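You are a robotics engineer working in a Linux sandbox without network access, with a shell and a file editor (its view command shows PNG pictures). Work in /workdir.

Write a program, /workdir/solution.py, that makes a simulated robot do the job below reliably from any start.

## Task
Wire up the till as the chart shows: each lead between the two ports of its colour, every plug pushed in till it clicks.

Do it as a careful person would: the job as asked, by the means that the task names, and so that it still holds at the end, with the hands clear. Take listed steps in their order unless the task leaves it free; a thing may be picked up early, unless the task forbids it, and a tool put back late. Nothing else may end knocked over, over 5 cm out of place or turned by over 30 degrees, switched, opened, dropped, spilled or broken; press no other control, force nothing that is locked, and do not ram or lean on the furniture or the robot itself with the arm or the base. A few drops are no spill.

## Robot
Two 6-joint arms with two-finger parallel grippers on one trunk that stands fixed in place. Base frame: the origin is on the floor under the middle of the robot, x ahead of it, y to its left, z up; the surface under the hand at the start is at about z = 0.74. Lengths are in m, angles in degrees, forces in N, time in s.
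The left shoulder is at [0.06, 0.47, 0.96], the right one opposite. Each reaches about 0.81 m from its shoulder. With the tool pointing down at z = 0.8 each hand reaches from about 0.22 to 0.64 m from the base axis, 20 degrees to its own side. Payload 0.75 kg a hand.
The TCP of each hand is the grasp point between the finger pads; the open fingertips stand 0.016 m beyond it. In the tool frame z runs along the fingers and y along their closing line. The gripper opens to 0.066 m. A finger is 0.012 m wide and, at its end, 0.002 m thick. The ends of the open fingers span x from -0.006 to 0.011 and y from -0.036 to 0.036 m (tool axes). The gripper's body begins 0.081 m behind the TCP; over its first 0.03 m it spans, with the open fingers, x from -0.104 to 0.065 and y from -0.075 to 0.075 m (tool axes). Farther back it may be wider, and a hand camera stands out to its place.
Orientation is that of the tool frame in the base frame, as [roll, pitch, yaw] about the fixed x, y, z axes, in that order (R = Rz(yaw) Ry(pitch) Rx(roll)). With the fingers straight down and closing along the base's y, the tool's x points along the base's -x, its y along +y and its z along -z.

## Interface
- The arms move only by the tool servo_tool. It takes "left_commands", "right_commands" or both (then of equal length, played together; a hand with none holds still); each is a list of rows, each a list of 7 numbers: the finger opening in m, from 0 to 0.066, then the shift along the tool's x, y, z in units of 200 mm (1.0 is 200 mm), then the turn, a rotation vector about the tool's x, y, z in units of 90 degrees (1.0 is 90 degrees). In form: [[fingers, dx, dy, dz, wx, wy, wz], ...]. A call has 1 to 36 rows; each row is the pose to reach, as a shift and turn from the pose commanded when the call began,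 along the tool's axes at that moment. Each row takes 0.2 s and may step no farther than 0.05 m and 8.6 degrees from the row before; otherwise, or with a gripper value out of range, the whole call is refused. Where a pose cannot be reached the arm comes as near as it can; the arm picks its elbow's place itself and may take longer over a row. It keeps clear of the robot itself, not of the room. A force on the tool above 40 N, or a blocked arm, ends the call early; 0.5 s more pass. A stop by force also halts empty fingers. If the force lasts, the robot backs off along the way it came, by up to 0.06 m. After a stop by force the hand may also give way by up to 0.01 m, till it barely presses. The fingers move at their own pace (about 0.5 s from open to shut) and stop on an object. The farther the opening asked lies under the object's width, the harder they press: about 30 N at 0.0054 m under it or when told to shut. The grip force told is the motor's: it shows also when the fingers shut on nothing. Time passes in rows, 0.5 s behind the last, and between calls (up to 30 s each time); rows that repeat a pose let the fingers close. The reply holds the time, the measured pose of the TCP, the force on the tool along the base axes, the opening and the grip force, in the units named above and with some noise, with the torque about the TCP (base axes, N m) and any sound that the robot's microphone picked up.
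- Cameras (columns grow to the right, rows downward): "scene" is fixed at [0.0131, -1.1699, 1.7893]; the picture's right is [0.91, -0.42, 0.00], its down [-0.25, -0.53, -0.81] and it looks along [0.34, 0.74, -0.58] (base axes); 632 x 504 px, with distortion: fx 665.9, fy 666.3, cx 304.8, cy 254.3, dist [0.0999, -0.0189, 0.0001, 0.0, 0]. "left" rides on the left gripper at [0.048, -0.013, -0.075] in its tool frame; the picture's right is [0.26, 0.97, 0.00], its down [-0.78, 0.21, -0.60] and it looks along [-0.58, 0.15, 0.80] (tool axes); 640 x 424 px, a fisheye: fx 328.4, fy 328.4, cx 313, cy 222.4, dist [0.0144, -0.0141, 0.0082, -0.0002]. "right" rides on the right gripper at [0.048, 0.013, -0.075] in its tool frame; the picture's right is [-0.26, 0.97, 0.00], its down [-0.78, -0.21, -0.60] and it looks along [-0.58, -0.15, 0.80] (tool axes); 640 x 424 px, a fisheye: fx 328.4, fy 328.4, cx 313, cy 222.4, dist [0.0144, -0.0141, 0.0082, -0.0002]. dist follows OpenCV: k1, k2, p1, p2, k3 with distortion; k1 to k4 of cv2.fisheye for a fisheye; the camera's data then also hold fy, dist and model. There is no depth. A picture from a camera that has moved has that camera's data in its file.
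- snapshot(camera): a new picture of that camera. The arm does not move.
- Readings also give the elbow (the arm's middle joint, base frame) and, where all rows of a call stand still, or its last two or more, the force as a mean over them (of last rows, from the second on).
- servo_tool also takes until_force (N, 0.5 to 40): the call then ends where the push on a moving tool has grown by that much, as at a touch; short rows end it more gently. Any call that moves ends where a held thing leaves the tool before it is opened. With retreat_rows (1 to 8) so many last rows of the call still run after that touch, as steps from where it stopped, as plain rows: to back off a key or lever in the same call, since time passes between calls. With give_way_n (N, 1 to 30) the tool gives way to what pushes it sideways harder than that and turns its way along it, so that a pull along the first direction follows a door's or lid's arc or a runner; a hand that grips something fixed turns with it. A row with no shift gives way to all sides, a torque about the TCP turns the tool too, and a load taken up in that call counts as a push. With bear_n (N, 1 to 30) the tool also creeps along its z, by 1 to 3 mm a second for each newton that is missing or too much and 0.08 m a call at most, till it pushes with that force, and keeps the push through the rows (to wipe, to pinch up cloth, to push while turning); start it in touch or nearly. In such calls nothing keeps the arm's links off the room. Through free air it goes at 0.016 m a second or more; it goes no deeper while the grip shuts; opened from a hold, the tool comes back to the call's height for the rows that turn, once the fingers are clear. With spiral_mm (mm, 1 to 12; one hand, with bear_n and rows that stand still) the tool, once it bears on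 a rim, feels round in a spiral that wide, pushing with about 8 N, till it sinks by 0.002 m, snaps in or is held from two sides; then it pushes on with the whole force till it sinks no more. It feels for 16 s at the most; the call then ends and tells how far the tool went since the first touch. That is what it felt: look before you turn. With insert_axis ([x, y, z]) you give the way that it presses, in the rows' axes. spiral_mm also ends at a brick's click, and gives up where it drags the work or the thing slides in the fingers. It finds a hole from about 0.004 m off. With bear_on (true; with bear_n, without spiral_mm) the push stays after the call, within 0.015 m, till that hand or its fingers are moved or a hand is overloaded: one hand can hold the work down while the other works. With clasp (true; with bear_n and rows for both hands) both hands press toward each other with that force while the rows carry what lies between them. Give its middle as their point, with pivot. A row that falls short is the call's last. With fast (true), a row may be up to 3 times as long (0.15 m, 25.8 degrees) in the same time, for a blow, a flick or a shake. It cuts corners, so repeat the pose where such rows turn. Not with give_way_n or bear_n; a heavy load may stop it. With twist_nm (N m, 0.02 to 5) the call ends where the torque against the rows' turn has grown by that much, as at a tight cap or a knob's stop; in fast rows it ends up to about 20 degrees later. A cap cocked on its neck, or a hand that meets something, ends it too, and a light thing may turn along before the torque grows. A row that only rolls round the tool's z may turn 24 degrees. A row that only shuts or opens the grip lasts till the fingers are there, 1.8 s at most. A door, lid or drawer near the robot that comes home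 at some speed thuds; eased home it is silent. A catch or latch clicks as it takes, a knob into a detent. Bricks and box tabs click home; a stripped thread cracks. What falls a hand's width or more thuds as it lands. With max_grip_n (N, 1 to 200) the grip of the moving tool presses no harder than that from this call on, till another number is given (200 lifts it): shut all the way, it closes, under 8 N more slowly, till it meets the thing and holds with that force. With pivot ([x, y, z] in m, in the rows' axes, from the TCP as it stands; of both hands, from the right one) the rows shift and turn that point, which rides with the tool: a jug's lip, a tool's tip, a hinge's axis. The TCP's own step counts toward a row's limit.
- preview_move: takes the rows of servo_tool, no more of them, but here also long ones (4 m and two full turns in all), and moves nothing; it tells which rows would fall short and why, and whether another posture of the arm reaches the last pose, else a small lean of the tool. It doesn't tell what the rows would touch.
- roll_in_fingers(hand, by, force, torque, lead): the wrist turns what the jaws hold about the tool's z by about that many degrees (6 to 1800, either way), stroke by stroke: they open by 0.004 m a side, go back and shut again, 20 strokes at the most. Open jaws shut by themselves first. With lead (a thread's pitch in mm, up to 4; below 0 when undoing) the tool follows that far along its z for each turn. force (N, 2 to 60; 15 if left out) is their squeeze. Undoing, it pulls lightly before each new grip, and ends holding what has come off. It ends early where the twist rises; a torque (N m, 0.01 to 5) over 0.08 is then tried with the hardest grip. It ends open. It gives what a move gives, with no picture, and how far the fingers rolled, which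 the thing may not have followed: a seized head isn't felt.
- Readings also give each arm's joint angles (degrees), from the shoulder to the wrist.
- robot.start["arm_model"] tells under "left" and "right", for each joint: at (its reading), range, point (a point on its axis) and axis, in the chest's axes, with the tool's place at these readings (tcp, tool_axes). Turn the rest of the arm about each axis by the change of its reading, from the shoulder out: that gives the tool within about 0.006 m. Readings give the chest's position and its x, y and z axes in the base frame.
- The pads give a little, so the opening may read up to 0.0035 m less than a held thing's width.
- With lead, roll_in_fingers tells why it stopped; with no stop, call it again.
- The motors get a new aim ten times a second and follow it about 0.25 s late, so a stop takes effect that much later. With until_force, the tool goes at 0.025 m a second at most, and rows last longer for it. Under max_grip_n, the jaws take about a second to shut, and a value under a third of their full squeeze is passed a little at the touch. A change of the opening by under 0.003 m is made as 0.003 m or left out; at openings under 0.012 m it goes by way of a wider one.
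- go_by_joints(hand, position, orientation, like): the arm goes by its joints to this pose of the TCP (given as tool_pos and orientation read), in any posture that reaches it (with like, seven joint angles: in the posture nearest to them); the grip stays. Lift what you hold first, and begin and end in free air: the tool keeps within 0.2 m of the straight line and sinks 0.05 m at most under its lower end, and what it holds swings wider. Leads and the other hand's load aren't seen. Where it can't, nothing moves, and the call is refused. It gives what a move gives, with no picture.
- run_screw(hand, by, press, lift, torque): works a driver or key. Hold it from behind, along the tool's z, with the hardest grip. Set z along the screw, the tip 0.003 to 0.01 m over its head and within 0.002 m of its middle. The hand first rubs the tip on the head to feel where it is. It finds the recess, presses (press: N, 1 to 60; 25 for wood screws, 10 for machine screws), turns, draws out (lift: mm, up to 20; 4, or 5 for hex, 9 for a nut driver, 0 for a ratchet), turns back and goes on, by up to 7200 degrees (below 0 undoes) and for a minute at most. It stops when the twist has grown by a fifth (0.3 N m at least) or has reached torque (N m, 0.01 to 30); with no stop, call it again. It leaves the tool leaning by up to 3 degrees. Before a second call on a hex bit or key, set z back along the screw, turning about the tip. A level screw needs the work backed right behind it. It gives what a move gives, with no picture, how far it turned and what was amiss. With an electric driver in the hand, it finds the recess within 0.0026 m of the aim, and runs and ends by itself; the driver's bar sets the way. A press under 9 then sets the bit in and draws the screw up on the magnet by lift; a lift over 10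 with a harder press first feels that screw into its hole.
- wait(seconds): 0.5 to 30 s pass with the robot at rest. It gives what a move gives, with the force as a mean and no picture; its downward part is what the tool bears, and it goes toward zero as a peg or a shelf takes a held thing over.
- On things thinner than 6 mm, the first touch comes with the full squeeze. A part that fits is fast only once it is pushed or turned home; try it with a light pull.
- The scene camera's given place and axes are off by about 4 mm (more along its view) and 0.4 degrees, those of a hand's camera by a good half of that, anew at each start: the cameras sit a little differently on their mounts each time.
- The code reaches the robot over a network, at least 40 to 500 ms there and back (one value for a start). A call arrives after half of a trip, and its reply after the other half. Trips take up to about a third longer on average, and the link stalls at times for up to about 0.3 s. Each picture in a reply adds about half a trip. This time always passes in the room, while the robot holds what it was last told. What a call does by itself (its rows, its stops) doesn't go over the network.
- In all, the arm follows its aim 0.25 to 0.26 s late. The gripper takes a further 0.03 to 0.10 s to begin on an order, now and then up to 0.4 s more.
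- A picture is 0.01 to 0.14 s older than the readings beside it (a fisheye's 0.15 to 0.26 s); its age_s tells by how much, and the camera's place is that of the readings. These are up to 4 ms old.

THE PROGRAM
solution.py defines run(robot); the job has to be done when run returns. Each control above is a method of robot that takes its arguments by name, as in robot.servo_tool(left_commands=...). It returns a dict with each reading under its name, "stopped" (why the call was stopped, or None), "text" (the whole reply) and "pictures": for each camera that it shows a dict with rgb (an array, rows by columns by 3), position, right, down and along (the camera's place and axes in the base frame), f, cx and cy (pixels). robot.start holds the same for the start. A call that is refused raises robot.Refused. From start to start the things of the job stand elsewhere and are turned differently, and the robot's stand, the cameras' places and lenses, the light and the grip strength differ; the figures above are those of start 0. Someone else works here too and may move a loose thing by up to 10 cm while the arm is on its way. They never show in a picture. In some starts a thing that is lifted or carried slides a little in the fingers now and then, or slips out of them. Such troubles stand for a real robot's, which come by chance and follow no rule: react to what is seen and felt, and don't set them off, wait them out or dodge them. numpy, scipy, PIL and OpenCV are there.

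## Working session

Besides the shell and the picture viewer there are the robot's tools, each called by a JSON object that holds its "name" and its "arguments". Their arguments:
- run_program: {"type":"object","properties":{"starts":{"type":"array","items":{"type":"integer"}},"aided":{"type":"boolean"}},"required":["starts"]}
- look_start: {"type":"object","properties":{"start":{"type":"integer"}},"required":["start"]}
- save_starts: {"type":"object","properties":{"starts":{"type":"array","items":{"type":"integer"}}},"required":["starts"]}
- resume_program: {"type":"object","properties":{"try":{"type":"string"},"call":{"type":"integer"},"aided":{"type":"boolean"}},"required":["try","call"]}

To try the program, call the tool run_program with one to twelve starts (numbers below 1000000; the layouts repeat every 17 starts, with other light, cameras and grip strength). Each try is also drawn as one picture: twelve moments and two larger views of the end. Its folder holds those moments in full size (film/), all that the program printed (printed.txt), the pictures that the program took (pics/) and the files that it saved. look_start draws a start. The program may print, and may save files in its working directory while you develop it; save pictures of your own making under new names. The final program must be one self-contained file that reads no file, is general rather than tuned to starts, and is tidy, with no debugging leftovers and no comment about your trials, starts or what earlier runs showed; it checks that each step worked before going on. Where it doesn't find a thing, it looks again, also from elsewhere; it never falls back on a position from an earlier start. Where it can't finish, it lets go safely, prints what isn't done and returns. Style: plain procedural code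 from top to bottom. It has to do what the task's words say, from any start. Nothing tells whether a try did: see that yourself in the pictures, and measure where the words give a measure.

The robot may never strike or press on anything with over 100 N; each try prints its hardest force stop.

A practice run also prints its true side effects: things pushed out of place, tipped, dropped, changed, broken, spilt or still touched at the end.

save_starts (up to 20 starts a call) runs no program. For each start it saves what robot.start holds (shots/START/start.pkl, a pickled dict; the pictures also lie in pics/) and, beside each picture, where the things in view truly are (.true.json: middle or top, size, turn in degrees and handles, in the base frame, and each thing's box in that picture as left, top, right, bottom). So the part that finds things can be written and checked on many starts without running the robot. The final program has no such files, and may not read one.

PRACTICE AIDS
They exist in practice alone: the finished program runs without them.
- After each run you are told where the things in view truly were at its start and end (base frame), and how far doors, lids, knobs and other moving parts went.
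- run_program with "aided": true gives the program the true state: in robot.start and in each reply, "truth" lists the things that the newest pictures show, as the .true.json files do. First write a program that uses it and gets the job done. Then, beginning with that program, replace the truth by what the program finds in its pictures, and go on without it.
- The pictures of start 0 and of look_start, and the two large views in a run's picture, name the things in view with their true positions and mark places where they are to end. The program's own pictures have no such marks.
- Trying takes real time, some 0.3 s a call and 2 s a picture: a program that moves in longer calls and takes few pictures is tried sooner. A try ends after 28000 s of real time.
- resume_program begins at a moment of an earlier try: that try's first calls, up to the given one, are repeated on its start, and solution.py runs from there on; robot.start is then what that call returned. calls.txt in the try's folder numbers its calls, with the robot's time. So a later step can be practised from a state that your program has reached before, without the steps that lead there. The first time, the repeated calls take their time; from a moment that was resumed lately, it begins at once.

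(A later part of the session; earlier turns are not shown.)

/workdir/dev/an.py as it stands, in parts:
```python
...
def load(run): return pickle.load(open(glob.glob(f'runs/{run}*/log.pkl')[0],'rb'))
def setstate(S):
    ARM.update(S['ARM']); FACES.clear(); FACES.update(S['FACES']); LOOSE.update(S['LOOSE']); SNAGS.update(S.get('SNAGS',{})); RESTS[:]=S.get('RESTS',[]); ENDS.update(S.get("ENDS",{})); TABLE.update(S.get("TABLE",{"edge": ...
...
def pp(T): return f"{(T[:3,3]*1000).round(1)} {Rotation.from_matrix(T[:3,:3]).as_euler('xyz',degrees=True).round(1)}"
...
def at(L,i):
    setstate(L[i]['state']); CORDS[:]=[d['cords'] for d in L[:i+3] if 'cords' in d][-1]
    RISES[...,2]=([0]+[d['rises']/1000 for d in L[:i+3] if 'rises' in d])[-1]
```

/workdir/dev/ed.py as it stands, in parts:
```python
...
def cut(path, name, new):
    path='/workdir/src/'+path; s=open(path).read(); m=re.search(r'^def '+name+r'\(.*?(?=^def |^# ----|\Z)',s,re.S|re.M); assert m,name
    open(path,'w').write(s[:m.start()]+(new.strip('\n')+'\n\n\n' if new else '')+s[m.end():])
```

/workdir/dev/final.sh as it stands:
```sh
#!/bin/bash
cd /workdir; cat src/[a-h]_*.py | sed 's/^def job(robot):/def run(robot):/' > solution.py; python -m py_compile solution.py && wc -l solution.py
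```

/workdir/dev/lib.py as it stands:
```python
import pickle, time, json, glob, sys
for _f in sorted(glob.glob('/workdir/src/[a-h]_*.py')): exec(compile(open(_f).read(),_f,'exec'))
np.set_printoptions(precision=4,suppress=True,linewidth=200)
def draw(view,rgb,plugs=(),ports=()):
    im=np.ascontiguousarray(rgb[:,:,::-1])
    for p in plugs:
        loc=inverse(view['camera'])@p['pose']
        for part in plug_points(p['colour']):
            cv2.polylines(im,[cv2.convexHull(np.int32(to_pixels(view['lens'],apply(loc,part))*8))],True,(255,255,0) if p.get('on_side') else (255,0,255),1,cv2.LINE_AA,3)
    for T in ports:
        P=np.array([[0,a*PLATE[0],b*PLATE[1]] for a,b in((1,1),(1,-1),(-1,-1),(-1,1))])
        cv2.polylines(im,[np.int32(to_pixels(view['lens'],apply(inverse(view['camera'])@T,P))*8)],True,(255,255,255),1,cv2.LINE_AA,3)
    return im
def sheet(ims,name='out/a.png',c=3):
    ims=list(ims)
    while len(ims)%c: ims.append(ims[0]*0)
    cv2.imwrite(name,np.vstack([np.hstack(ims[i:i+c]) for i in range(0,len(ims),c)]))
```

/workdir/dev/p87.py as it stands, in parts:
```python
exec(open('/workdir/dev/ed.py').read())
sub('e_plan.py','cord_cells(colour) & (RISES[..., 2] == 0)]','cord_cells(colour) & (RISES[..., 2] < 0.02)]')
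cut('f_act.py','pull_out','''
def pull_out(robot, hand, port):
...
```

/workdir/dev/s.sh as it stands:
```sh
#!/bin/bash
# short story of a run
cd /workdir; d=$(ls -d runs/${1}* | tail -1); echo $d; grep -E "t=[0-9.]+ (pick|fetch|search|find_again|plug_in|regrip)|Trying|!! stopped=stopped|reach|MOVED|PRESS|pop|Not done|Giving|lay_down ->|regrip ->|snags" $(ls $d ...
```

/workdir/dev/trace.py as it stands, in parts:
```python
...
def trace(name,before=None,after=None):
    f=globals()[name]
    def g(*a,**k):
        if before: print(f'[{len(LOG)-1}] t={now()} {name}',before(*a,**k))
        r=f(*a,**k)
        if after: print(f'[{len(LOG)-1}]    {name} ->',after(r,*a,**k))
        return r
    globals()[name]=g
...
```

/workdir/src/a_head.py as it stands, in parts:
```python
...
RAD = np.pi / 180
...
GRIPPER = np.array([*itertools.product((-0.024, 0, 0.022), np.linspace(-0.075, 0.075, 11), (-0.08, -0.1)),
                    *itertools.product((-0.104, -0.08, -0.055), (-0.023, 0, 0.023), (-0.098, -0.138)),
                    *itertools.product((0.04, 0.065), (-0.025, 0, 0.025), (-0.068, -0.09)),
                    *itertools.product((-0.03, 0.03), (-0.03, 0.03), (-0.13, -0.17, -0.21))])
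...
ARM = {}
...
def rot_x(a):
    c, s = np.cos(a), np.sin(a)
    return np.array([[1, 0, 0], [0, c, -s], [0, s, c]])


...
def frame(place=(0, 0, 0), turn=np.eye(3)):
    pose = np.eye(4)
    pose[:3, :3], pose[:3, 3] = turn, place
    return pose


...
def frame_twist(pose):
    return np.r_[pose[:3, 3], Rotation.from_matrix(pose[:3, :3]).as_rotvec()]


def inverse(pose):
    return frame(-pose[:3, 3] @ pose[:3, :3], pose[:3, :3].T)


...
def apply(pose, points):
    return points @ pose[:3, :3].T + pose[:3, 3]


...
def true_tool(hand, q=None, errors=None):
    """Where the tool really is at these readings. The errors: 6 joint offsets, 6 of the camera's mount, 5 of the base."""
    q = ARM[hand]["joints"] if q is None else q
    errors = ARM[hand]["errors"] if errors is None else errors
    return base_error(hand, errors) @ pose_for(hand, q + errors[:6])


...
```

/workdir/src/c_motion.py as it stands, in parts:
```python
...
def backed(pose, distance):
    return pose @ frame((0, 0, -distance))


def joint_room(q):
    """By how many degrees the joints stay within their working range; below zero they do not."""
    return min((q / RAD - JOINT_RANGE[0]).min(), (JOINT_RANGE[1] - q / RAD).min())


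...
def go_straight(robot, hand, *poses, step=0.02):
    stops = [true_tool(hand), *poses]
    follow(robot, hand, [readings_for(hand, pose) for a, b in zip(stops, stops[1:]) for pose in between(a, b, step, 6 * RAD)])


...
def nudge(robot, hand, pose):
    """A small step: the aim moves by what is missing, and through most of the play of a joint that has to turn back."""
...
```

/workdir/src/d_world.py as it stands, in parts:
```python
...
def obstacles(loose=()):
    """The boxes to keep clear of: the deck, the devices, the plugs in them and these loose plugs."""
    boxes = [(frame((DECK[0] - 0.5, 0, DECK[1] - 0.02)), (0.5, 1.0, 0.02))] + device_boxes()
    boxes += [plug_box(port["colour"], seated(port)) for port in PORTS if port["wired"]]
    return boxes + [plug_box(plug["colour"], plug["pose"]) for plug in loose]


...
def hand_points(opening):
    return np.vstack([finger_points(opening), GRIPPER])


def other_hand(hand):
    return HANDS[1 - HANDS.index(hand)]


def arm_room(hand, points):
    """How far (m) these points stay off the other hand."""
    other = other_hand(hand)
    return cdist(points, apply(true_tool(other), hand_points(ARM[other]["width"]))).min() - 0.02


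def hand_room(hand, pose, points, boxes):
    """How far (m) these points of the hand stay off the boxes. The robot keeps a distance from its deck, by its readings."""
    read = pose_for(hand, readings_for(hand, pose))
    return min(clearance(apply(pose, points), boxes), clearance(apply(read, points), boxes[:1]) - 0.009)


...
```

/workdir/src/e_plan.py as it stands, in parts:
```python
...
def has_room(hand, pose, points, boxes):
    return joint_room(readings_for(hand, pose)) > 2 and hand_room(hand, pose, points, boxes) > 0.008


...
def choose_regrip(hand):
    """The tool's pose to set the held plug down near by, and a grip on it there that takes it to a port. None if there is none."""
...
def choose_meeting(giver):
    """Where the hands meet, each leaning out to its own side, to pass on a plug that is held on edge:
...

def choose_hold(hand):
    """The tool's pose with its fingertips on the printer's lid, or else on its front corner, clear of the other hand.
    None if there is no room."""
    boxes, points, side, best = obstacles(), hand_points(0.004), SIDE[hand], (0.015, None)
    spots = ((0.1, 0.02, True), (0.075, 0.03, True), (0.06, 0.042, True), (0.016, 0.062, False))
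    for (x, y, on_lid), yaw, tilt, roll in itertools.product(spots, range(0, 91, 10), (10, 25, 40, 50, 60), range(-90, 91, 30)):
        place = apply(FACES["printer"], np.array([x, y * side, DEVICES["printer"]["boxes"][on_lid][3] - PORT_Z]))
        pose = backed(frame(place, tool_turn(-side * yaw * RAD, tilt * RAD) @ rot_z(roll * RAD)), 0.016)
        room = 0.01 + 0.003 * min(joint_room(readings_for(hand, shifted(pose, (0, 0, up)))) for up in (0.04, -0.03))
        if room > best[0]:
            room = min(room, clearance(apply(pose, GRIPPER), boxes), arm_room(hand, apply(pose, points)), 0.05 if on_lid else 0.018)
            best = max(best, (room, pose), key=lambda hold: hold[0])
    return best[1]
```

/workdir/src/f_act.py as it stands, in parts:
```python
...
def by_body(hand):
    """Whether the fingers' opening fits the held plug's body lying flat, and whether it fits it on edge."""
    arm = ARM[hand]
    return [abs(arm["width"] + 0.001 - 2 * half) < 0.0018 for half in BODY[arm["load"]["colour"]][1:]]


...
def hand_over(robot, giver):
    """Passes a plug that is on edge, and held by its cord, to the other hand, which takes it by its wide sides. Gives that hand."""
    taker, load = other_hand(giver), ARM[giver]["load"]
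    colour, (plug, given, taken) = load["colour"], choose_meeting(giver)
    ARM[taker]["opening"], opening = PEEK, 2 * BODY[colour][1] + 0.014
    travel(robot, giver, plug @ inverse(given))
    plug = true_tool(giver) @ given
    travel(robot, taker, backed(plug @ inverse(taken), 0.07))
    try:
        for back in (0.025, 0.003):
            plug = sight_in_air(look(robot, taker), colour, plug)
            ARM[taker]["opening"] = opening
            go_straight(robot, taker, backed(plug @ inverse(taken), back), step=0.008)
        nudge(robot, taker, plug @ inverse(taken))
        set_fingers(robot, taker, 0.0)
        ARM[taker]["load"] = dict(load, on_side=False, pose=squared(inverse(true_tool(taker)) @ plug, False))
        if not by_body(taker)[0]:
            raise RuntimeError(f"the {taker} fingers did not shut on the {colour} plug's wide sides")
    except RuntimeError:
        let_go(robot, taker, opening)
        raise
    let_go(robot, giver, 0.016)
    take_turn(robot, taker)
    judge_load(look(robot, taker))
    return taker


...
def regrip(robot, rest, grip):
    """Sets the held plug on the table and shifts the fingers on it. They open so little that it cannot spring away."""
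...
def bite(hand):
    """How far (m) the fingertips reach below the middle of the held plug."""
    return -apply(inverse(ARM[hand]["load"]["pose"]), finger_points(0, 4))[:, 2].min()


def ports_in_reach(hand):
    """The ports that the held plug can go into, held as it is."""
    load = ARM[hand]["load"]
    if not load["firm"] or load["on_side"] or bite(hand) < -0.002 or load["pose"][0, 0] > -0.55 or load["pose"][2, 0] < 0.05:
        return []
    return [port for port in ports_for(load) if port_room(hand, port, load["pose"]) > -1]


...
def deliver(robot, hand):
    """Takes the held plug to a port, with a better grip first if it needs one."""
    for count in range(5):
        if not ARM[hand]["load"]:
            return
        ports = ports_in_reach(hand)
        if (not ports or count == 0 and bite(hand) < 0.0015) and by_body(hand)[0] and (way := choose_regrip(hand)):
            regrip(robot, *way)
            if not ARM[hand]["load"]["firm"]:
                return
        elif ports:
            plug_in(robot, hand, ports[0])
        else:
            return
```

View /workdir/runs/087_start312/film.png

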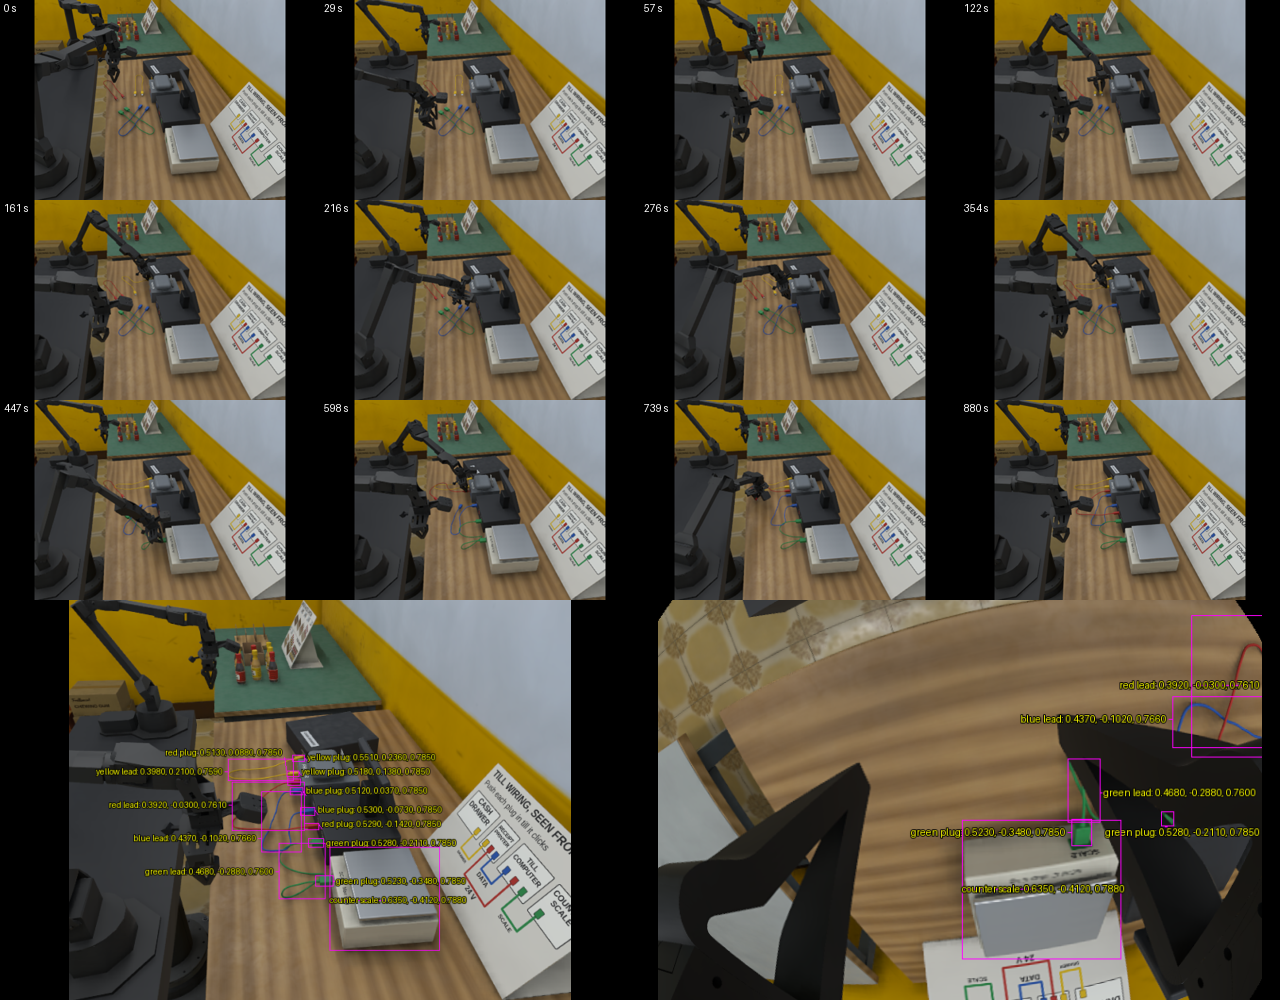

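```bash
cd /workdir && cp solution.py out/solution_087.py && cp -r src src_bak_087 && ls runs/087_start312 && tail -5 runs/087_start312/calls.txt | cut -c1-250 && grep -c snap runs/087_start312/calls.txt; dev/s.sh 086_start70 380 700 190
```

```text
calls.txt
film
film.png
pics
printed.txt
solution.py
393 870.3 s servo_tool
394 870.4 s snapshot
395 874.6 s servo_tool
396 874.7 s snapshot
397 880.2 s servo_tool
88
runs/086_start70
[409] fetch blue
  X the blue lead had to be moved first.
[426] search blue
[434] pick blue SIDE [198.1 37.8 747. ] [98. -1.3 163.7] left t30 l0 a-45 s14 -> None 0.2
 [453] !! stopped=stopped in row 8 (right hand): the force on the tool passed its limit at 43 N (the readings are from after the stop); the commanded pose is now the measured one heard=None 
  X the right arm was held up.
[465] lay_down -> ['blue [349.5 299.3 746.8] [15.1 4.5 -4.5]']
[465] pick blue [349.5 299.3 746.8] [15.1 4.5 -4.5] left t35 l10 a-4 s14 -> till 1.8
 [481] !! stopped=None heard=None ['right hand out of reach, approached as far as the arm can: row 13 (row 13: joint 2, 4 at its end (1 is at the shoulder); short by 0.005 m and 5.0 degrees)
  X the right arm was held up.
[494] lay_down -> ['blue [333.6 194.2 741.1] [-3.6 -3.4 17.5]']
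[494] pick blue [333.6 194.2 741.1] [-3.6 -3.4 17.5] left t35 l0 a3 s14 -> till 1.6
[506] regrip [6.2 0.5 10.9] tilt 34.6 side False firm True w 0.0158 at [346.1 179. 747. ] [0. 0. 21.8] left t35 l0 a-4 s4 -> till 0.0
[520] regrip -> [0.5 0.5 6.8] tilt 26.1 side False firm True w 0.016
[520] regrip [0.5 0.5 6.8] tilt 26.1 side False firm True w 0.016 at [342.4 176.9 752.5] [0. 0. 20.2] left t35 l0 a-4 s4 -> till 0.0
[533] regrip -> [-3.9 1. 8.6] tilt 24.2 side False firm True w 0.0158
[533] regrip [-3.9 1. 8.6] tilt 24.2 side False firm True w 0.0158 at [343. 176.5 752.1] [0. 0. 20.3] left t35 l0 a-4 s4 -> till 0.0
[544] regrip -> [-2.2 0.7 10. ] tilt 27.8 side False firm True w 0.016
[544] regrip [-2.2 0.7 10. ] tilt 27.8 side False firm True w 0.016 at [343.3 175.6 750.6] [0. 0. 21.] left t35 l0 a-4 s4 -> till 0.0
[556] regrip -> [-2.7 0.7 9.6] tilt 27.5 side False firm True w 0.0158
[556] regrip [-2.7 0.7 9.6] tilt 27.5 side False firm True w 0.0158 at [343.8 177.7 751.1] [-0. 0. 20.4] left t35 l0 a-4 s4 -> till 0.0
[567] regrip -> [-3.3 1.3 12. ] tilt 29.4 side False firm True w 0.016
[574] lay_down -> ['blue [328.6 -108.8 747.2] [0.1 0.4 -66.4]']
[574] pick blue [328.6 -108.8 747.2] [0.1 0.4 -66.4] right t25 l0 a-4 s14 -> till 0.0
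[587] plug_in right till blue room 26
[607] PRESS till blue right 5.4(-0) 7.3(-0) 9.8(-1) [9.8 -0.7 -0.9] [4. 0. 1.] 16 => True
```

```bash
cd /workdir && ls -l --time-style=full-iso runs/087_start312 solution.py && ls -l --time-style=full-iso runs/087_start312/pics | sed -n '2p;$p' && ls -ld --time-style=full-iso runs/08[2-6]* && nproc && uptime
```

```text
-rw-r--r-- 1 agent agent 102636 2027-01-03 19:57:20.720327670 +0000 solution.py

runs/087_start312:
total 1392
-rw-r--r-- 1 agent agent    8818 1970-01-01 00:00:00.000000000 +0000 calls.txt
drwxr-xr-x 2 agent agent    4096 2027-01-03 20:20:44.307021644 +0000 film
-rw-r--r-- 1 agent agent 1285370 1970-01-01 00:00:00.000000000 +0000 film.png
drwxr-xr-x 2 agent agent   12288 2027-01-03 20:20:25.848497020 +0000 pics
-rw-r--r-- 1 agent agent      50 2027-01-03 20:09:06.974992231 +0000 printed.txt
-rw-r--r-- 1 agent agent  102636 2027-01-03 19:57:46.250963520 +0000 solution.py
-rw-r--r-- 1 agent agent    272 1970-01-01 00:00:00.000000000 +0000 000_left.json
-rw-r--r-- 1 agent agent 429928 1970-01-01 00:00:00.000000000 +0000 441_right.png
drwxr-xr-x 4 agent agent 4096 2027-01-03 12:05:46.181769026 +0000 runs/082_start40
drwxr-xr-x 4 agent agent 4096 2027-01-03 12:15:10.081792811 +0000 runs/082_start41
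drwxr-xr-x 4 agent agent 4096 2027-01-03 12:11:49.757784361 +0000 runs/082_start42
drwxr-xr-x 4 agent agent 4096 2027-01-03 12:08:37.129776237 +0000 runs/082_start43
drwxr-xr-x 4 agent agent 4096 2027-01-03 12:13:02.125787414 +0000 runs/082_start45
drwxr-xr-x 4 agent agent 4096 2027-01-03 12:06:40.181771304 +0000 runs/082_start46
drwxr-xr-x 4 agent agent 4096 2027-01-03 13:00:16.445906961 +0000 runs/083_start51
drwxr-xr-x 4 agent agent 4096 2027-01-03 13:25:43.945971388 +0000 runs/083_start53
drwxr-xr-x 4 agent agent 4096 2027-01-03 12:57:00.165898682 +0000 runs/083_start55
drwxr-xr-x 4 agent agent 4096 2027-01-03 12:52:57.281888437 +0000 runs/083_start56
drwxr-xr-x 4 agent agent 4096 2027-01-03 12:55:27.657894780 +0000 runs/083_start61
drwxr-xr-x 4 agent agent 4096 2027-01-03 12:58:34.913902678 +0000 runs/083_start67
drwxr-xr-x 4 agent agent 4096 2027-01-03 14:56:49.270201906 +0000 runs/084_start5
drwxr-xr-x 4 agent agent 4096 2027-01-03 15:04:29.978221338 +0000 runs/085_start5
drwxr-xr-x 4 agent agent 4096 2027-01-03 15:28:48.398282852 +0000 runs/086_start52
drwxr-xr-x 4 agent agent 4096 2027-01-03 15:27:56.398280659 +0000 runs/086_start54
drwxr-xr-x 4 agent agent 4096 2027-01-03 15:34:34.126297434 +0000 runs/086_start64
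drwxr-xr-x 4 agent agent 4096 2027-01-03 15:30:47.150287861 +0000 runs/086_start65
drwxr-xr-x 4 agent agent 4096 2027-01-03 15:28:17.510281549 +0000 runs/086_start66
drwxr-xr-x 4 agent agent 4096 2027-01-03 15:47:31.438330220 +0000 runs/086_start70
2
 20:21:05 up  8:42,  0 users,  load average: 0.07, 0.05, 0.01
```

```bash
cd /workdir && cat dev/an.py dev/v.py; sed -n '/^\[434\]/,/^\[495\]/p' runs/086_start70/trace.txt | cut -c1-260; grep -h "stopped=stopped" runs/08[2-6]*/trace.txt | cut -c1-200
```

```text
exec(open('dev/lib.py').read())
def jac(hand,q):
    T=pose_for(hand,q); J=np.zeros((6,6))
    for j in range(6):
        U=pose_for(hand,q+np.eye(6)[j]*1e-5)
        J[:3,j]=(U[:3,3]-T[:3,3])/1e-5; J[3:,j]=Rotation.from_matrix(U[:3,:3]@T[:3,:3].T).as_rotvec()/1e-5
    return J
def table(L):
    ARM.update(L[1]['state']['ARM']); R=[]
    cmd={h:read_pose(L[0],h) for h in HANDS}; last={h:joints_for(h,cmd[h]) for h in HANDS}
    for i,d in enumerate(L):
        if d['call']!='servo_tool': continue
        for h in HANDS:
            if h+'_commands' not in d['kw']: continue
            row=np.array(d['kw'][h+'_commands'][-1]); T=read_pose(d,h); q=joints_for(h,T)
            mine=d['state']['ARM'][h]['aim']@twist_frame(np.r_[row[1:4]*0.2,row[4:]*np.pi/2])
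            cmd[h]=T if 'measured one' in d['text'] else cmd[h]@twist_frame(np.r_[row[1:4]*0.2,row[4:]*np.pi/2])
            W=np.r_[d.get(h+'_mean force',d[h+'_ft_force']),d[h+'_ft_torque']]
            R.append(dict(i=i,h=h,q=q,mv=q-last[h],dq=joints_for(h,mine)-q,dq2=joints_for(h,cmd[h])-q,tau=-jac(h,q).T@W,W=W,n=len(d['kw'][h+'_commands']),T=T)); last[h]=q
    return R
def jw(hand,q):
    f=lambda q: backed(pose_for(hand,q),ARM[hand]['tool'])[:3,3]
    return np.array([(f(q+np.eye(6)[j]*1e-5)-f(q))/1e-5 for j in range(3)]).T
def load(run): return pickle.load(open(glob.glob(f'runs/{run}*/log.pkl')[0],'rb'))
def setstate(S):
    ARM.update(S['ARM']); FACES.clear(); FACES.update(S['FACES']); LOOSE.update(S['LOOSE']); SNAGS.update(S.get('SNAGS',{})); RESTS[:]=S.get('RESTS',[]); ENDS.update(S.get("ENDS",{})); TABLE.update(S.get("TABLE",{"edge":0.242})); MISSES[:]=S['MISSES']; PORTS[:]=S['PORTS']; [p.setdefault('lost',False) for p in PORTS]
def getview(L,i):
    setstate(L[i]['state']); (h,p),=L[i]['pictures'].items(); p=dict(p); p['rgb']=cv2.imdecode(p['png'],1); return make_view(h,p),p['rgb']
def overlay(v,rgb,c,plugs=(),ports=(),box=(60,300,150,470),k=2,edges=True):
    im=cv2.resize(np.ascontiguousarray(np.uint8(np.clip(255*(rgb[box[0]:box[1],box[2]:box[3],::-1]/255.)**0.7,0,255))),None,fx=k,fy=k,interpolation=cv2.INTER_CUBIC)
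    def px(P): return np.int32(((to_pixels(v['lens'],P)-[box[2],box[0]]+0.5)*k-0.5)*8)
    C=inverse(v['camera'])
    if edges:
        for p in px(v['edges'][c][0]): cv2.circle(im,tuple(int(x) for x in p),4,(255,255,255),-1,cv2.LINE_AA,3)
    for T in plugs:
        for part in plug_points(c): cv2.polylines(im,[cv2.convexHull(px(apply(C@T,part)))],True,(255,0,255),1,cv2.LINE_AA,3)
    for T in ports:
        for a,b in (PLATE[:2],HOLE[c][:2]):
            cv2.polylines(im,[px(apply(C@T,np.array([[0,a*s,b*t] for s,t in((1,1),(1,-1),(-1,-1),(-1,1))])))],True,(0,255,255),1,cv2.LINE_AA,3)
    return im
def pp(T): return f"{(T[:3,3]*1000).round(1)} {Rotation.from_matrix(T[:3,:3]).as_euler('xyz',degrees=True).round(1)}"
def gs(g): return None if g is None else f"{g['hand']} t{g['tilt']} l{g['lean']} {'REV ' if g['reverse'] else ''}a{g['along']*1000:.0f} s{g['spare']*1000:.0f} -> {g['port'] and g['port']['device']} {g['cost']:.1f}"
def ps(p): return f"{p['colour']}{' SIDE' if p['on_side'] else ''} {pp(p['pose'])}"
def at(L,i):
    setstate(L[i]['state']); CORDS[:]=[d['cords'] for d in L[:i+3] if 'cords' in d][-1]
    RISES[...,2]=([0]+[d['rises']/1000 for d in L[:i+3] if 'rises' in d])[-1]
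# view logged pictures: dev/v.py RUN i j k ...
exec(open('dev/an.py').read())
L=load(sys.argv[1]); ims=[]
for i in map(int,sys.argv[2:]):
    while not L[i]['pictures']: i+=1
    v,rgb=getview(L,i); rgb=np.uint8(255*(rgb/255.)**0.75)
    im=draw(v,rgb,[p for ps in LOOSE.values() for p in ps],[port_pose(p) for p in PORTS if p['device'] in FACES and apply(inverse(v['camera']),port_pose(p)[:3,3])[2]>0.02])
    cv2.putText(im,f'{i} {v["hand"]}',(5,20),0,0.7,(255,255,255),2); ims.append(im)
sheet(ims,c=min(len(ims),2 if len(ims)<=4 else 3))
[434] t=1142.6 pick blue SIDE [198.1  37.8 747. ] [ 98.   -1.3 163.7] left t30 l0 a-45 s14 -> None 0.2
[437]    sight -> blue SIDE [195.   38.8 747.1] [ 93.8   3.2 163.3] rim 0.046 
[446]    choose_meeting -> [290.  70. 830.] [ 30.  40. -30.]
[450]    sight_in_air -> right [285.9  74.7 828.6] [-15.9  43.  -26.7] [ -2.8   0.5  -1.4 -48.1   2.4   2.2] 
[452]    sight_in_air -> right [280.8  83.1 834.3] [83.2 78.5 47.3] [-10.    5.4  -0.   28.4  43.5  13.1] 
   [453] !! stopped=stopped in row 8 (right hand): the force on the tool passed its limit at 43 N (the readings are from after the stop); the commanded pose is now the measured one heard=None ['stopped in row 8 (right hand): the force on the tool passed its li
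Trying again: the right arm was held up.
[457] t=1200.3 lay_down [-38.    0.   35.2] tilt 33.2 side True firm False w 0.0022
[458]    choose_rest -> [330.  280.  767.3] [ 42.   0. -40.]
[465]    lay_down -> ['blue [349.5 299.3 746.8] [15.1  4.5 -4.5]']
[465] t=1223.2 pick blue [349.5 299.3 746.8] [15.1  4.5 -4.5] left t35 l10 a-4 s14 -> till 1.8
[468]    sight -> blue SIDE [347.3 304.7 747.2] [89.4  0.2 15.4] rim 0.062 
[477]    choose_meeting -> [330. 140. 830.] [45. 20. -0.]
[480]    sight_in_air -> right [331.  145.7 830.3] [122.   21.6   5.4] [ 1.1  3.  -6.2 75.1  5.8 -1.5] 
   [481] !! stopped=None heard=None ['right hand out of reach, approached as far as the arm can: row 13 (row 13: joint 2, 4 at its end (1 is at the shoulder); short by 0.005 m and 5.0 degrees)']
Trying again: the right arm was held up.
[485] t=1272.4 lay_down [-39.2   0.   26. ] tilt 20.1 side True firm False w 0.0016
[487]    choose_rest -> [330.  180.  754.1] [138.   0.  20.]
[494]    lay_down -> ['blue [333.6 194.2 741.1] [-3.6 -3.4 17.5]']
[494] t=1298.5 pick blue [333.6 194.2 741.1] [-3.6 -3.4 17.5] left t35 l0 a3 s14 -> till 1.6
[496]    sight -> blue [327.3 182.7 746.3] [-0.  -1.5 20.7] rim 0.078 
[498]    sight -> blue [328.2 183.6 745.4] [ 0.7 -2.  20.9] rim 0.062 
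[503]    SLID OUT 0.011
[506]    check_load -> True [ 6.2  0.5 10.9] tilt 34.6 side False firm False w 0.0158
[506]    pick -> left [ 6.2  0.5 10.9] tilt 34.6 side False firm True w 0.0158
[506] t=1317.7 regrip [ 6.2  0.5 10.9] tilt 34.6 side False firm True w 0.0158 at [346.1 179.  747. ] [ 0.   0.  21.8] left t35 l0 a-4 s4 -> till 0.0
[520]    check_load -> True [0.5 0.5 6.8] tilt 26.1 side False firm False w 0.016
[520]    regrip -> [0.5 0.5 6.8] tilt 26.1 side False firm True w 0.016
[520] t=1337.1 regrip [0.5 0.5 6.8] tilt 26.1 side False firm True w 0.016 at [342.4 176.9 752.5] [ 0.   0.  20.2] left t35 l0 a-4 s4 -> till 0.0
[533]    check_load -> True [-3.9  1.   8.6] tilt 24.2 side False firm False w 0.0158
[533]    regrip -> [-3.9  1.   8.6] tilt 24.2 side False firm True w 0.0158
[533] t=1356.4 regrip [-3.9  1.   8.6] tilt 24.2 side False firm True w 0.0158 at [343.  176.5 752.1] [ 0.   0.  20.3] left t35 l0 a-4 s4 -> till 0.0
[544]    check_load -> True [-2.2  0.7 10. ] tilt 27.8 side False firm False w 0.016
[544]    regrip -> [-2.2  0.7 10. ] tilt 27.8 side False firm True w 0.016
[544] t=1373.2 regrip [-2.2  0.7 10. ] tilt 27.8 side False firm True w 0.016 at [343.3 175.6 750.6] [ 0.  0. 21.] left t35 l0 a-4 s4 -> till 0.0
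[556]    check_load -> True [-2.7  0.7  9.6] tilt 27.5 side False firm False w 0.0158
[556]    regrip -> [-2.7  0.7  9.6] tilt 27.5 side False firm True w 0.0158
[556] t=1390.3 regrip [-2.7  0.7  9.6] tilt 27.5 side False firm True w 0.0158 at [343.8 177.7 751.1] [-0.   0.  20.4] left t35 l0 a-4 s4 -> till 0.0
[567]    check_load -> True [-3.3  1.3 12. ] tilt 29.4 side False firm False w 0.016
[567]    regrip -> [-3.3  1.3 12. ] tilt 29.4 side False firm True w 0.016
[567] t=1407.1 lay_down [-3.3  1.3 12. ] tilt 29.4 side False firm True w 0.016
[567]    choose_rest -> [ 330.  -120.   749.6] [  0.   0. -20.]
[574]    lay_down -> ['blue [ 328.6 -108.8  747.2] [  0.1   0.4 -66.4]']
[574] t=1422.5 pick blue [ 328.6 -108.8  747.2] [  0.1   0.4 -66.4] right t25 l0 a-4 s14 -> till 0.0
[577]    sight -> blue [ 328.8 -110.8  745. ] [ -1.7  -1.2 -66.8] rim 0.078 
[579]    sight -> blue [ 328.8 -111.2  745. ] [ -1.4  -2.  -66.7] rim 0.078 
[587]    check_load -> True [-0.5  0.1 15.3] tilt 22.2 side False firm False w 0.0158
[587]    pick -> right [-0.5  0.1 15.3] tilt 22.2 side False firm True w 0.0158
[587] t=1451.5 plug_in right till blue room 26
[590]    check_load -> True [-0.1  0.3 14.5] tilt 22.6 side False firm True w 0.0158
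[590]    check_port -> True [437.8 -67.8 785.8] [0.  0.  0.1] tip [-48.3  -3.9   3.6]
[592]    check_load -> True [-0.   0.3 14.4] tilt 23.0 side False firm True w 0.0158
[592]    check_port -> True [437.5 -67.8 786. ] [ 0.   0.  -0.6] tip [-24.4   0.7   1.4]
[604]    TOUCH till blue right 1.4,0.9,-0.3(1.9) => False
   [607] !! stopped=None heard=snap []
[607]    PRESS till blue right 5.4(-0) 7.3(-0) 9.8(-1) [ 9.8 -0.7 -0.9] [4. 0. 1.] 16 => True
[612]    plug_in -> True
[630]    inspect -> [True, True, True, True, True, True, True, True]
   [326] !! stopped=stopped in row 5 (right hand): the held thing left the tool; the commanded pose is now the measured one heard=None ['stopped in row 5 (right hand): the held thing left the tool; th
   [165] !! stopped=stopped in row 5 (right hand): the held thing left the tool; the commanded pose is now the measured one heard=thud ['stopped in row 5 (right hand): the held thing left the tool; th
   [178] !! stopped=stopped in row 6 (right hand): the held thing left the tool; the commanded pose is now the measured one heard=thud ['stopped in row 6 (right hand): the held thing left the tool; th
   [294] !! stopped=stopped in row 1 (right hand): the force on the tool passed its limit at 40 N (the readings are from after the stop); the commanded pose is now the measured one heard=None ['stoppe
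   [453] !! stopped=stopped in row 8 (right hand): the force on the tool passed its limit at 43 N (the readings are from after the stop); the commanded pose is now the measured one heard=None ['stoppe
```

```bash
cd /workdir && cat > dev/ho.py <<'EOF'
exec(open('dev/an.py').read())
import re,os
for tr in sorted(glob.glob('runs/08[2-6]*/trace.txt')):
    t=open(tr).read()
    m=re.findall(r'\[(\d+)\]    sight_in_air -> (\w+) \[.*?\] \[.*?\] (\[.*?\])',t)
    if not m or not os.path.exists(os.path.dirname(tr)+'/log.pkl'): continue
    L=pickle.load(open(os.path.dirname(tr)+'/log.pkl','rb'))
    for i,h,tw in m:
        i=int(i); setstate(L[i+2]['state']); g=other_hand(h)
        a,b=true_tool(h),true_tool(g)
        A,B=apply(a,hand_points(ARM[h]['opening'])),apply(b,hand_points(ARM[g]['width']))
        print(tr.split('/')[1],i,h,tw,'body-body %.3f takerbody-all %.3f all-giverbody %.3f all-all %.3f room %.0f ang %.0f'%(cdist(apply(a,GRIPPER),apply(b,GRIPPER)).min(),cdist(apply(a,GRIPPER),B).min(),cdist(A,apply(b,GRIPPER)).min(),cdist(A,B).min(),joint_room(ARM[h]['joints']),np.degrees(np.arccos(a[:3,2]@b[:3,2]))),'obst %.3f'%hand_room(h,a,hand_points(0.03),obstacles()),'F',np.linalg.norm(ARM[h]['force']).round(),bool(L[i+1].get('stopped')))
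EOF
python dev/ho.py; grep -h "sight_in_air" runs/0[5-8]*/trace.txt runs/0[5-8]*/printed.txt | sed -E 's/\[\(.*//; s/ +/ /g' | cut -c1-130 | tail -60; sed -n '/^\[2[6-9][0-9]\]/p;/\[294\]/p' runs/083_start55/trace.txt | cut -c1-220
```

```text
086_start70 450 right [ -2.8   0.5  -1.4 -48.1   2.4   2.2] body-body 0.005 takerbody-all 0.005 all-giverbody 0.005 all-all 0.005 room -11 ang 48 obst 0.053 F 22.0 False
086_start70 452 right [-10.    5.4  -0.   28.4  43.5  13.1] body-body 0.036 takerbody-all 0.036 all-giverbody 0.036 all-all 0.014 room 5 ang 80 obst 0.003 F 8.0 True
086_start70 480 right [ 1.1  3.  -6.2 75.1  5.8 -1.5] body-body 0.122 takerbody-all 0.068 all-giverbody 0.090 all-all 0.021 room -65 ang 144 obst 0.015 F 33.0 False
[412] sight_in_air -> right [ 327. -139.3 831.1] [ 53.7 42.5 -31. ] [-2.9 0.2 -0.1 24.1 1.7 -2.2] 
[414] sight_in_air -> right [ 327.7 -139.7 829.9] [ 51.9 41.1 -33. ] [ 1.4 -0.3 -0.3 -0.4 -2. 0.1] 
[450] sight_in_air -> right [285.9 74.7 828.6] [-15.9 43. -26.7] [ -2.8 0.5 -1.4 -48.1 2.4 2.2] 
[452] sight_in_air -> right [280.8 83.1 834.3] [83.2 78.5 47.3] [-10. 5.4 -0. 28.4 43.5 13.1] 
[480] sight_in_air -> right [331. 145.7 830.3] [122. 21.6 5.4] [ 1.1 3. -6.2 75.1 5.8 -1.5] 
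[76] sight_in_air -> right [ 287. -139.1 868.5] [73.8 41.7 -1.3] [-4.2 -1.7 -0. 14.5 -0.3 -2.3] 
[78] sight_in_air -> right [ 286.6 -138.6 868.9] [72.7 41. -3.3] [-0.6 0.2 -0.4 0.2 -1.6 0.2] 
[261]    check_load -> True [ 0.4 -1.8 17.7] tilt 45.3 side False firm False w 0.0158
[261]    pick -> right [ 0.4 -1.8 17.7] tilt 45.3 side False firm True w 0.0158
[261] t=661.6 plug_in right printer blue room 4
[265]    check_load -> True [ 0.4 -1.6 17.4] tilt 45.2 side False firm True w 0.0158
[265]    check_port -> True [543.7  -2.5 784.7] [ 0.   0.  -0.8] tip [-43.7   1.6   6.1]
[267]    check_load -> True [ 1.9 -1.3 15.4] tilt 43.9 side False firm True w 0.0158
[267]    check_port -> True [542.1  -2.1 784.9] [ 0.   0.  -0.7] tip [-26.7   0.1   3. ]
[276]    TOUCH printer blue right -0.4,0.4,-0.6(1.4) => False
[276]    choose_hold -> [612.9  86.  876.8] [-144.    18.7 -173.9]
[280]    PRESS printer blue right 2.9(-1) 5.0(-1) 7.6(-0) 10.8(0) [10.8 -0.5  0.4] [ -9. -23.   2.] 6 => True
[285]    plug_in -> True
[285] t=725.0 pick green [ 413.  -210.8  750. ] [-1.1  2.4 91.1] right t25 l-20 a-4 s14 -> till 3.6
[288]    sight -> green [ 420.1 -203.   744.8] [-3.1 -1.8 78.9] rim 0.061 
[291]    sight -> green [ 418.4 -204.8  747. ] [-0.5 -0.5 81.1] rim 0.066 
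   [294] !! stopped=stopped in row 1 (right hand): the force on the tool passed its limit at 40 N (the readings are from after the stop); the commanded pose is now the measured one heard=None ['stopped in row 1 (right ha
[297] t=762.0 pick green [ 418.4 -204.8  747. ] [-0.5 -0.5 81.1] right t15 l-10 a-22 s8 -> None 6.6
[299]    sight -> green [ 434.1 -199.6  744.4] [-2.7 -1.  82.9] rim 0.083 
```

```bash
cd /workdir && python - <<'EOF'
exec(open('/workdir/dev/ed.py').read())
import inspect
print(open('/workdir/dev/ed.py').read())
def rep(f,old,new):
    p='/workdir/src/'+f; s=open(p).read(); assert s.count(old)==1,(f,old); open(p,'w').write(s.replace(old,new))
rep('e_plan.py','''def choose_hold(hand):''','''def choose_take(taker, plug, taken):
    """The taker's pose on a plug that hangs at this pose, clear of things and of the other hand.
    It may be rolled a little, as the fingers turn the plug when they shut."""
    boxes, points = obstacles(), hand_points(0.03)
    for roll in (0, 10, -10, 20, -20):
        pose = plug @ frame(turn=rot_x(roll * RAD)) @ inverse(taken)
        stops = (backed(pose, 0.025), pose)
        if all(has_room(taker, stop, points, boxes) and arm_room(taker, apply(stop, GRIPPER)) > 0 for stop in stops):
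            return pose
    raise RuntimeError(f"the {taker} hand has no room to take the plug as it hangs")


def choose_hold(hand):''')
rep('f_act.py','''            ARM[taker]["opening"] = opening
            go_straight(robot, taker, backed(plug @ inverse(taken), back), step=0.008)
        nudge(robot, taker, plug @ inverse(taken))
''','''            pose = choose_take(taker, plug, taken)
            ARM[taker]["opening"] = opening
            go_straight(robot, taker, backed(pose, back), step=0.008)
        nudge(robot, taker, pose)
''')
rep('f_act.py','''    for count in range(5):
        if not ARM[hand]["load"]:
            return
        ports = ports_in_reach(hand)
        if (not ports or count == 0 and bite(hand) < 0.0015) and by_body(hand)[0] and (way := choose_regrip(hand)):
            regrip(robot, *way)
''','''    regrips = 0
    for count in range(5):
        if not ARM[hand]["load"]:
            return
        ports = ports_in_reach(hand)
        poor = not ports or count == 0 and bite(hand) < 0.0015
        if poor and regrips < 2 and by_body(hand)[0] and (way := choose_regrip(hand)):
            regrip(robot, *way)
            regrips += 1
''')
EOF
cat dev/lib.py | head -20
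cat > dev/ho2.py <<'EOF'
exec(open('dev/an.py').read())
L=load('086_start70')
for i,pos,eul in ((450,[285.9,74.7,828.6],[-15.9,43,-26.7]),(452,[280.8,83.1,834.3],[83.2,78.5,47.3]),(480,[331,145.7,830.3],[122,21.6,5.4])):
    at(L,i); plug=frame(np.array(pos)/1000,Rotation.from_euler('xyz',eul,degrees=True).as_matrix())
    _,given,taken=choose_meeting('left')
    try: T=choose_take('right',plug,taken); print(i,'ok',pp(T),arm_room('right',apply(T,GRIPPER)))
    except RuntimeError as e: print(i,e)
    if i!=452:
        out=[]
        for r in range(-60,61,10):
            P=true_tool('left')@given@frame(turn=rot_x(r*RAD))
            try: T=choose_take('right',P,taken); out.append(f"{r}:{np.degrees(frame_twist(inverse(P)@T@taken)[3]):.0f}({arm_room('right',apply(T,GRIPPER))*1000:.0f})")
            except RuntimeError: out.append(f'{r}:X')
        print('   ',*out)
EOF
python dev/ho2.py; dev/final.sh
```

```text
import re
def sub(path, old, new):
    path='/workdir/src/'+path; s=open(path).read(); assert s.count(old)==1,(path,old,s.count(old)); open(path,'w').write(s.replace(old,new))
def cut(path, name, new):
    path='/workdir/src/'+path; s=open(path).read(); m=re.search(r'^def '+name+r'\(.*?(?=^def |^# ----|\Z)',s,re.S|re.M); assert m,name
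    open(path,'w').write(s[:m.start()]+(new.strip('\n')+'\n\n\n' if new else '')+s[m.end():])

import pickle, time, json, glob, sys
for _f in sorted(glob.glob('/workdir/src/[a-h]_*.py')): exec(compile(open(_f).read(),_f,'exec'))
np.set_printoptions(precision=4,suppress=True,linewidth=200)
def draw(view,rgb,plugs=(),ports=()):
    im=np.ascontiguousarray(rgb[:,:,::-1])
    for p in plugs:
        loc=inverse(view['camera'])@p['pose']
        for part in plug_points(p['colour']):
            cv2.polylines(im,[cv2.convexHull(np.int32(to_pixels(view['lens'],apply(loc,part))*8))],True,(255,255,0) if p.get('on_side') else (255,0,255),1,cv2.LINE_AA,3)
    for T in ports:
        P=np.array([[0,a*PLATE[0],b*PLATE[1]] for a,b in((1,1),(1,-1),(-1,-1),(-1,1))])
        cv2.polylines(im,[np.int32(to_pixels(view['lens'],apply(inverse(view['camera'])@T,P))*8)],True,(255,255,255),1,cv2.LINE_AA,3)
    return im
def sheet(ims,name='out/a.png',c=3):
    ims=list(ims)
    while len(ims)%c: ims.append(ims[0]*0)
    cv2.imwrite(name,np.vstack([np.hstack(ims[i:i+c]) for i in range(0,len(ims),c)]))
450 the right hand has no room to take the plug as it hangs
    -60:X -50:X -40:20(0) -30:10(0) -20:-0(0) -10:-0(8) 0:-0(16) 10:0(21) 20:-10(21) 30:-20(21) 40:X 50:X 60:X
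452 ok [285.9  75.1 835.3] [137.2 -73.4 165.4] 0.057770450337456036
480 the right hand has no room to take the plug as it hangs
    -60:X -50:X -40:X -30:X -20:20(1) -10:10(1) 0:-0(1) 10:0(19) 20:-10(19) 30:-20(19) 40:X 50:X 60:X
1985 solution.py
```

```bash
cd /workdir && python - <<'EOF'
exec(open('/workdir/dev/ed.py').read())
cut('e_plan.py','choose_take','''def choose_take(taker, plug, taken):
    """The taker's pose on a plug that hangs at this pose: clear of things and of the other hand, and with no wide turn.
    It may be rolled a little, as the fingers turn the plug when they shut."""
    boxes, points = obstacles(), hand_points(0.03)
    for roll in (0, 10, -10, 20, -20):
        pose = plug @ frame(turn=rot_x(roll * RAD)) @ inverse(taken)
        turn = np.linalg.norm(frame_twist(inverse(true_tool(taker)) @ pose)[3:])
        if turn < 35 * RAD and all(has_room(taker, stop, points, boxes) and arm_room(taker, apply(stop, GRIPPER)) > 0
                                   for stop in (backed(pose, 0.025), pose)):
            return pose
    raise RuntimeError(f"the {taker} hand has no room to take the plug as it hangs")
''')
EOF
python dev/ho2.py; dev/final.sh; cp solution.py out/solution_088.py
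```

```text
450 the right hand has no room to take the plug as it hangs
    -60:X -50:X -40:20(0) -30:10(0) -20:-0(0) -10:-0(8) 0:-0(16) 10:0(21) 20:-10(21) 30:-20(21) 40:X 50:X 60:X
452 the right hand has no room to take the plug as it hangs
480 the right hand has no room to take the plug as it hangs
    -60:X -50:X -40:X -30:X -20:20(1) -10:10(1) 0:-0(1) 10:0(19) 20:-10(19) 30:-20(19) 40:X 50:X 60:X
1986 solution.py
```

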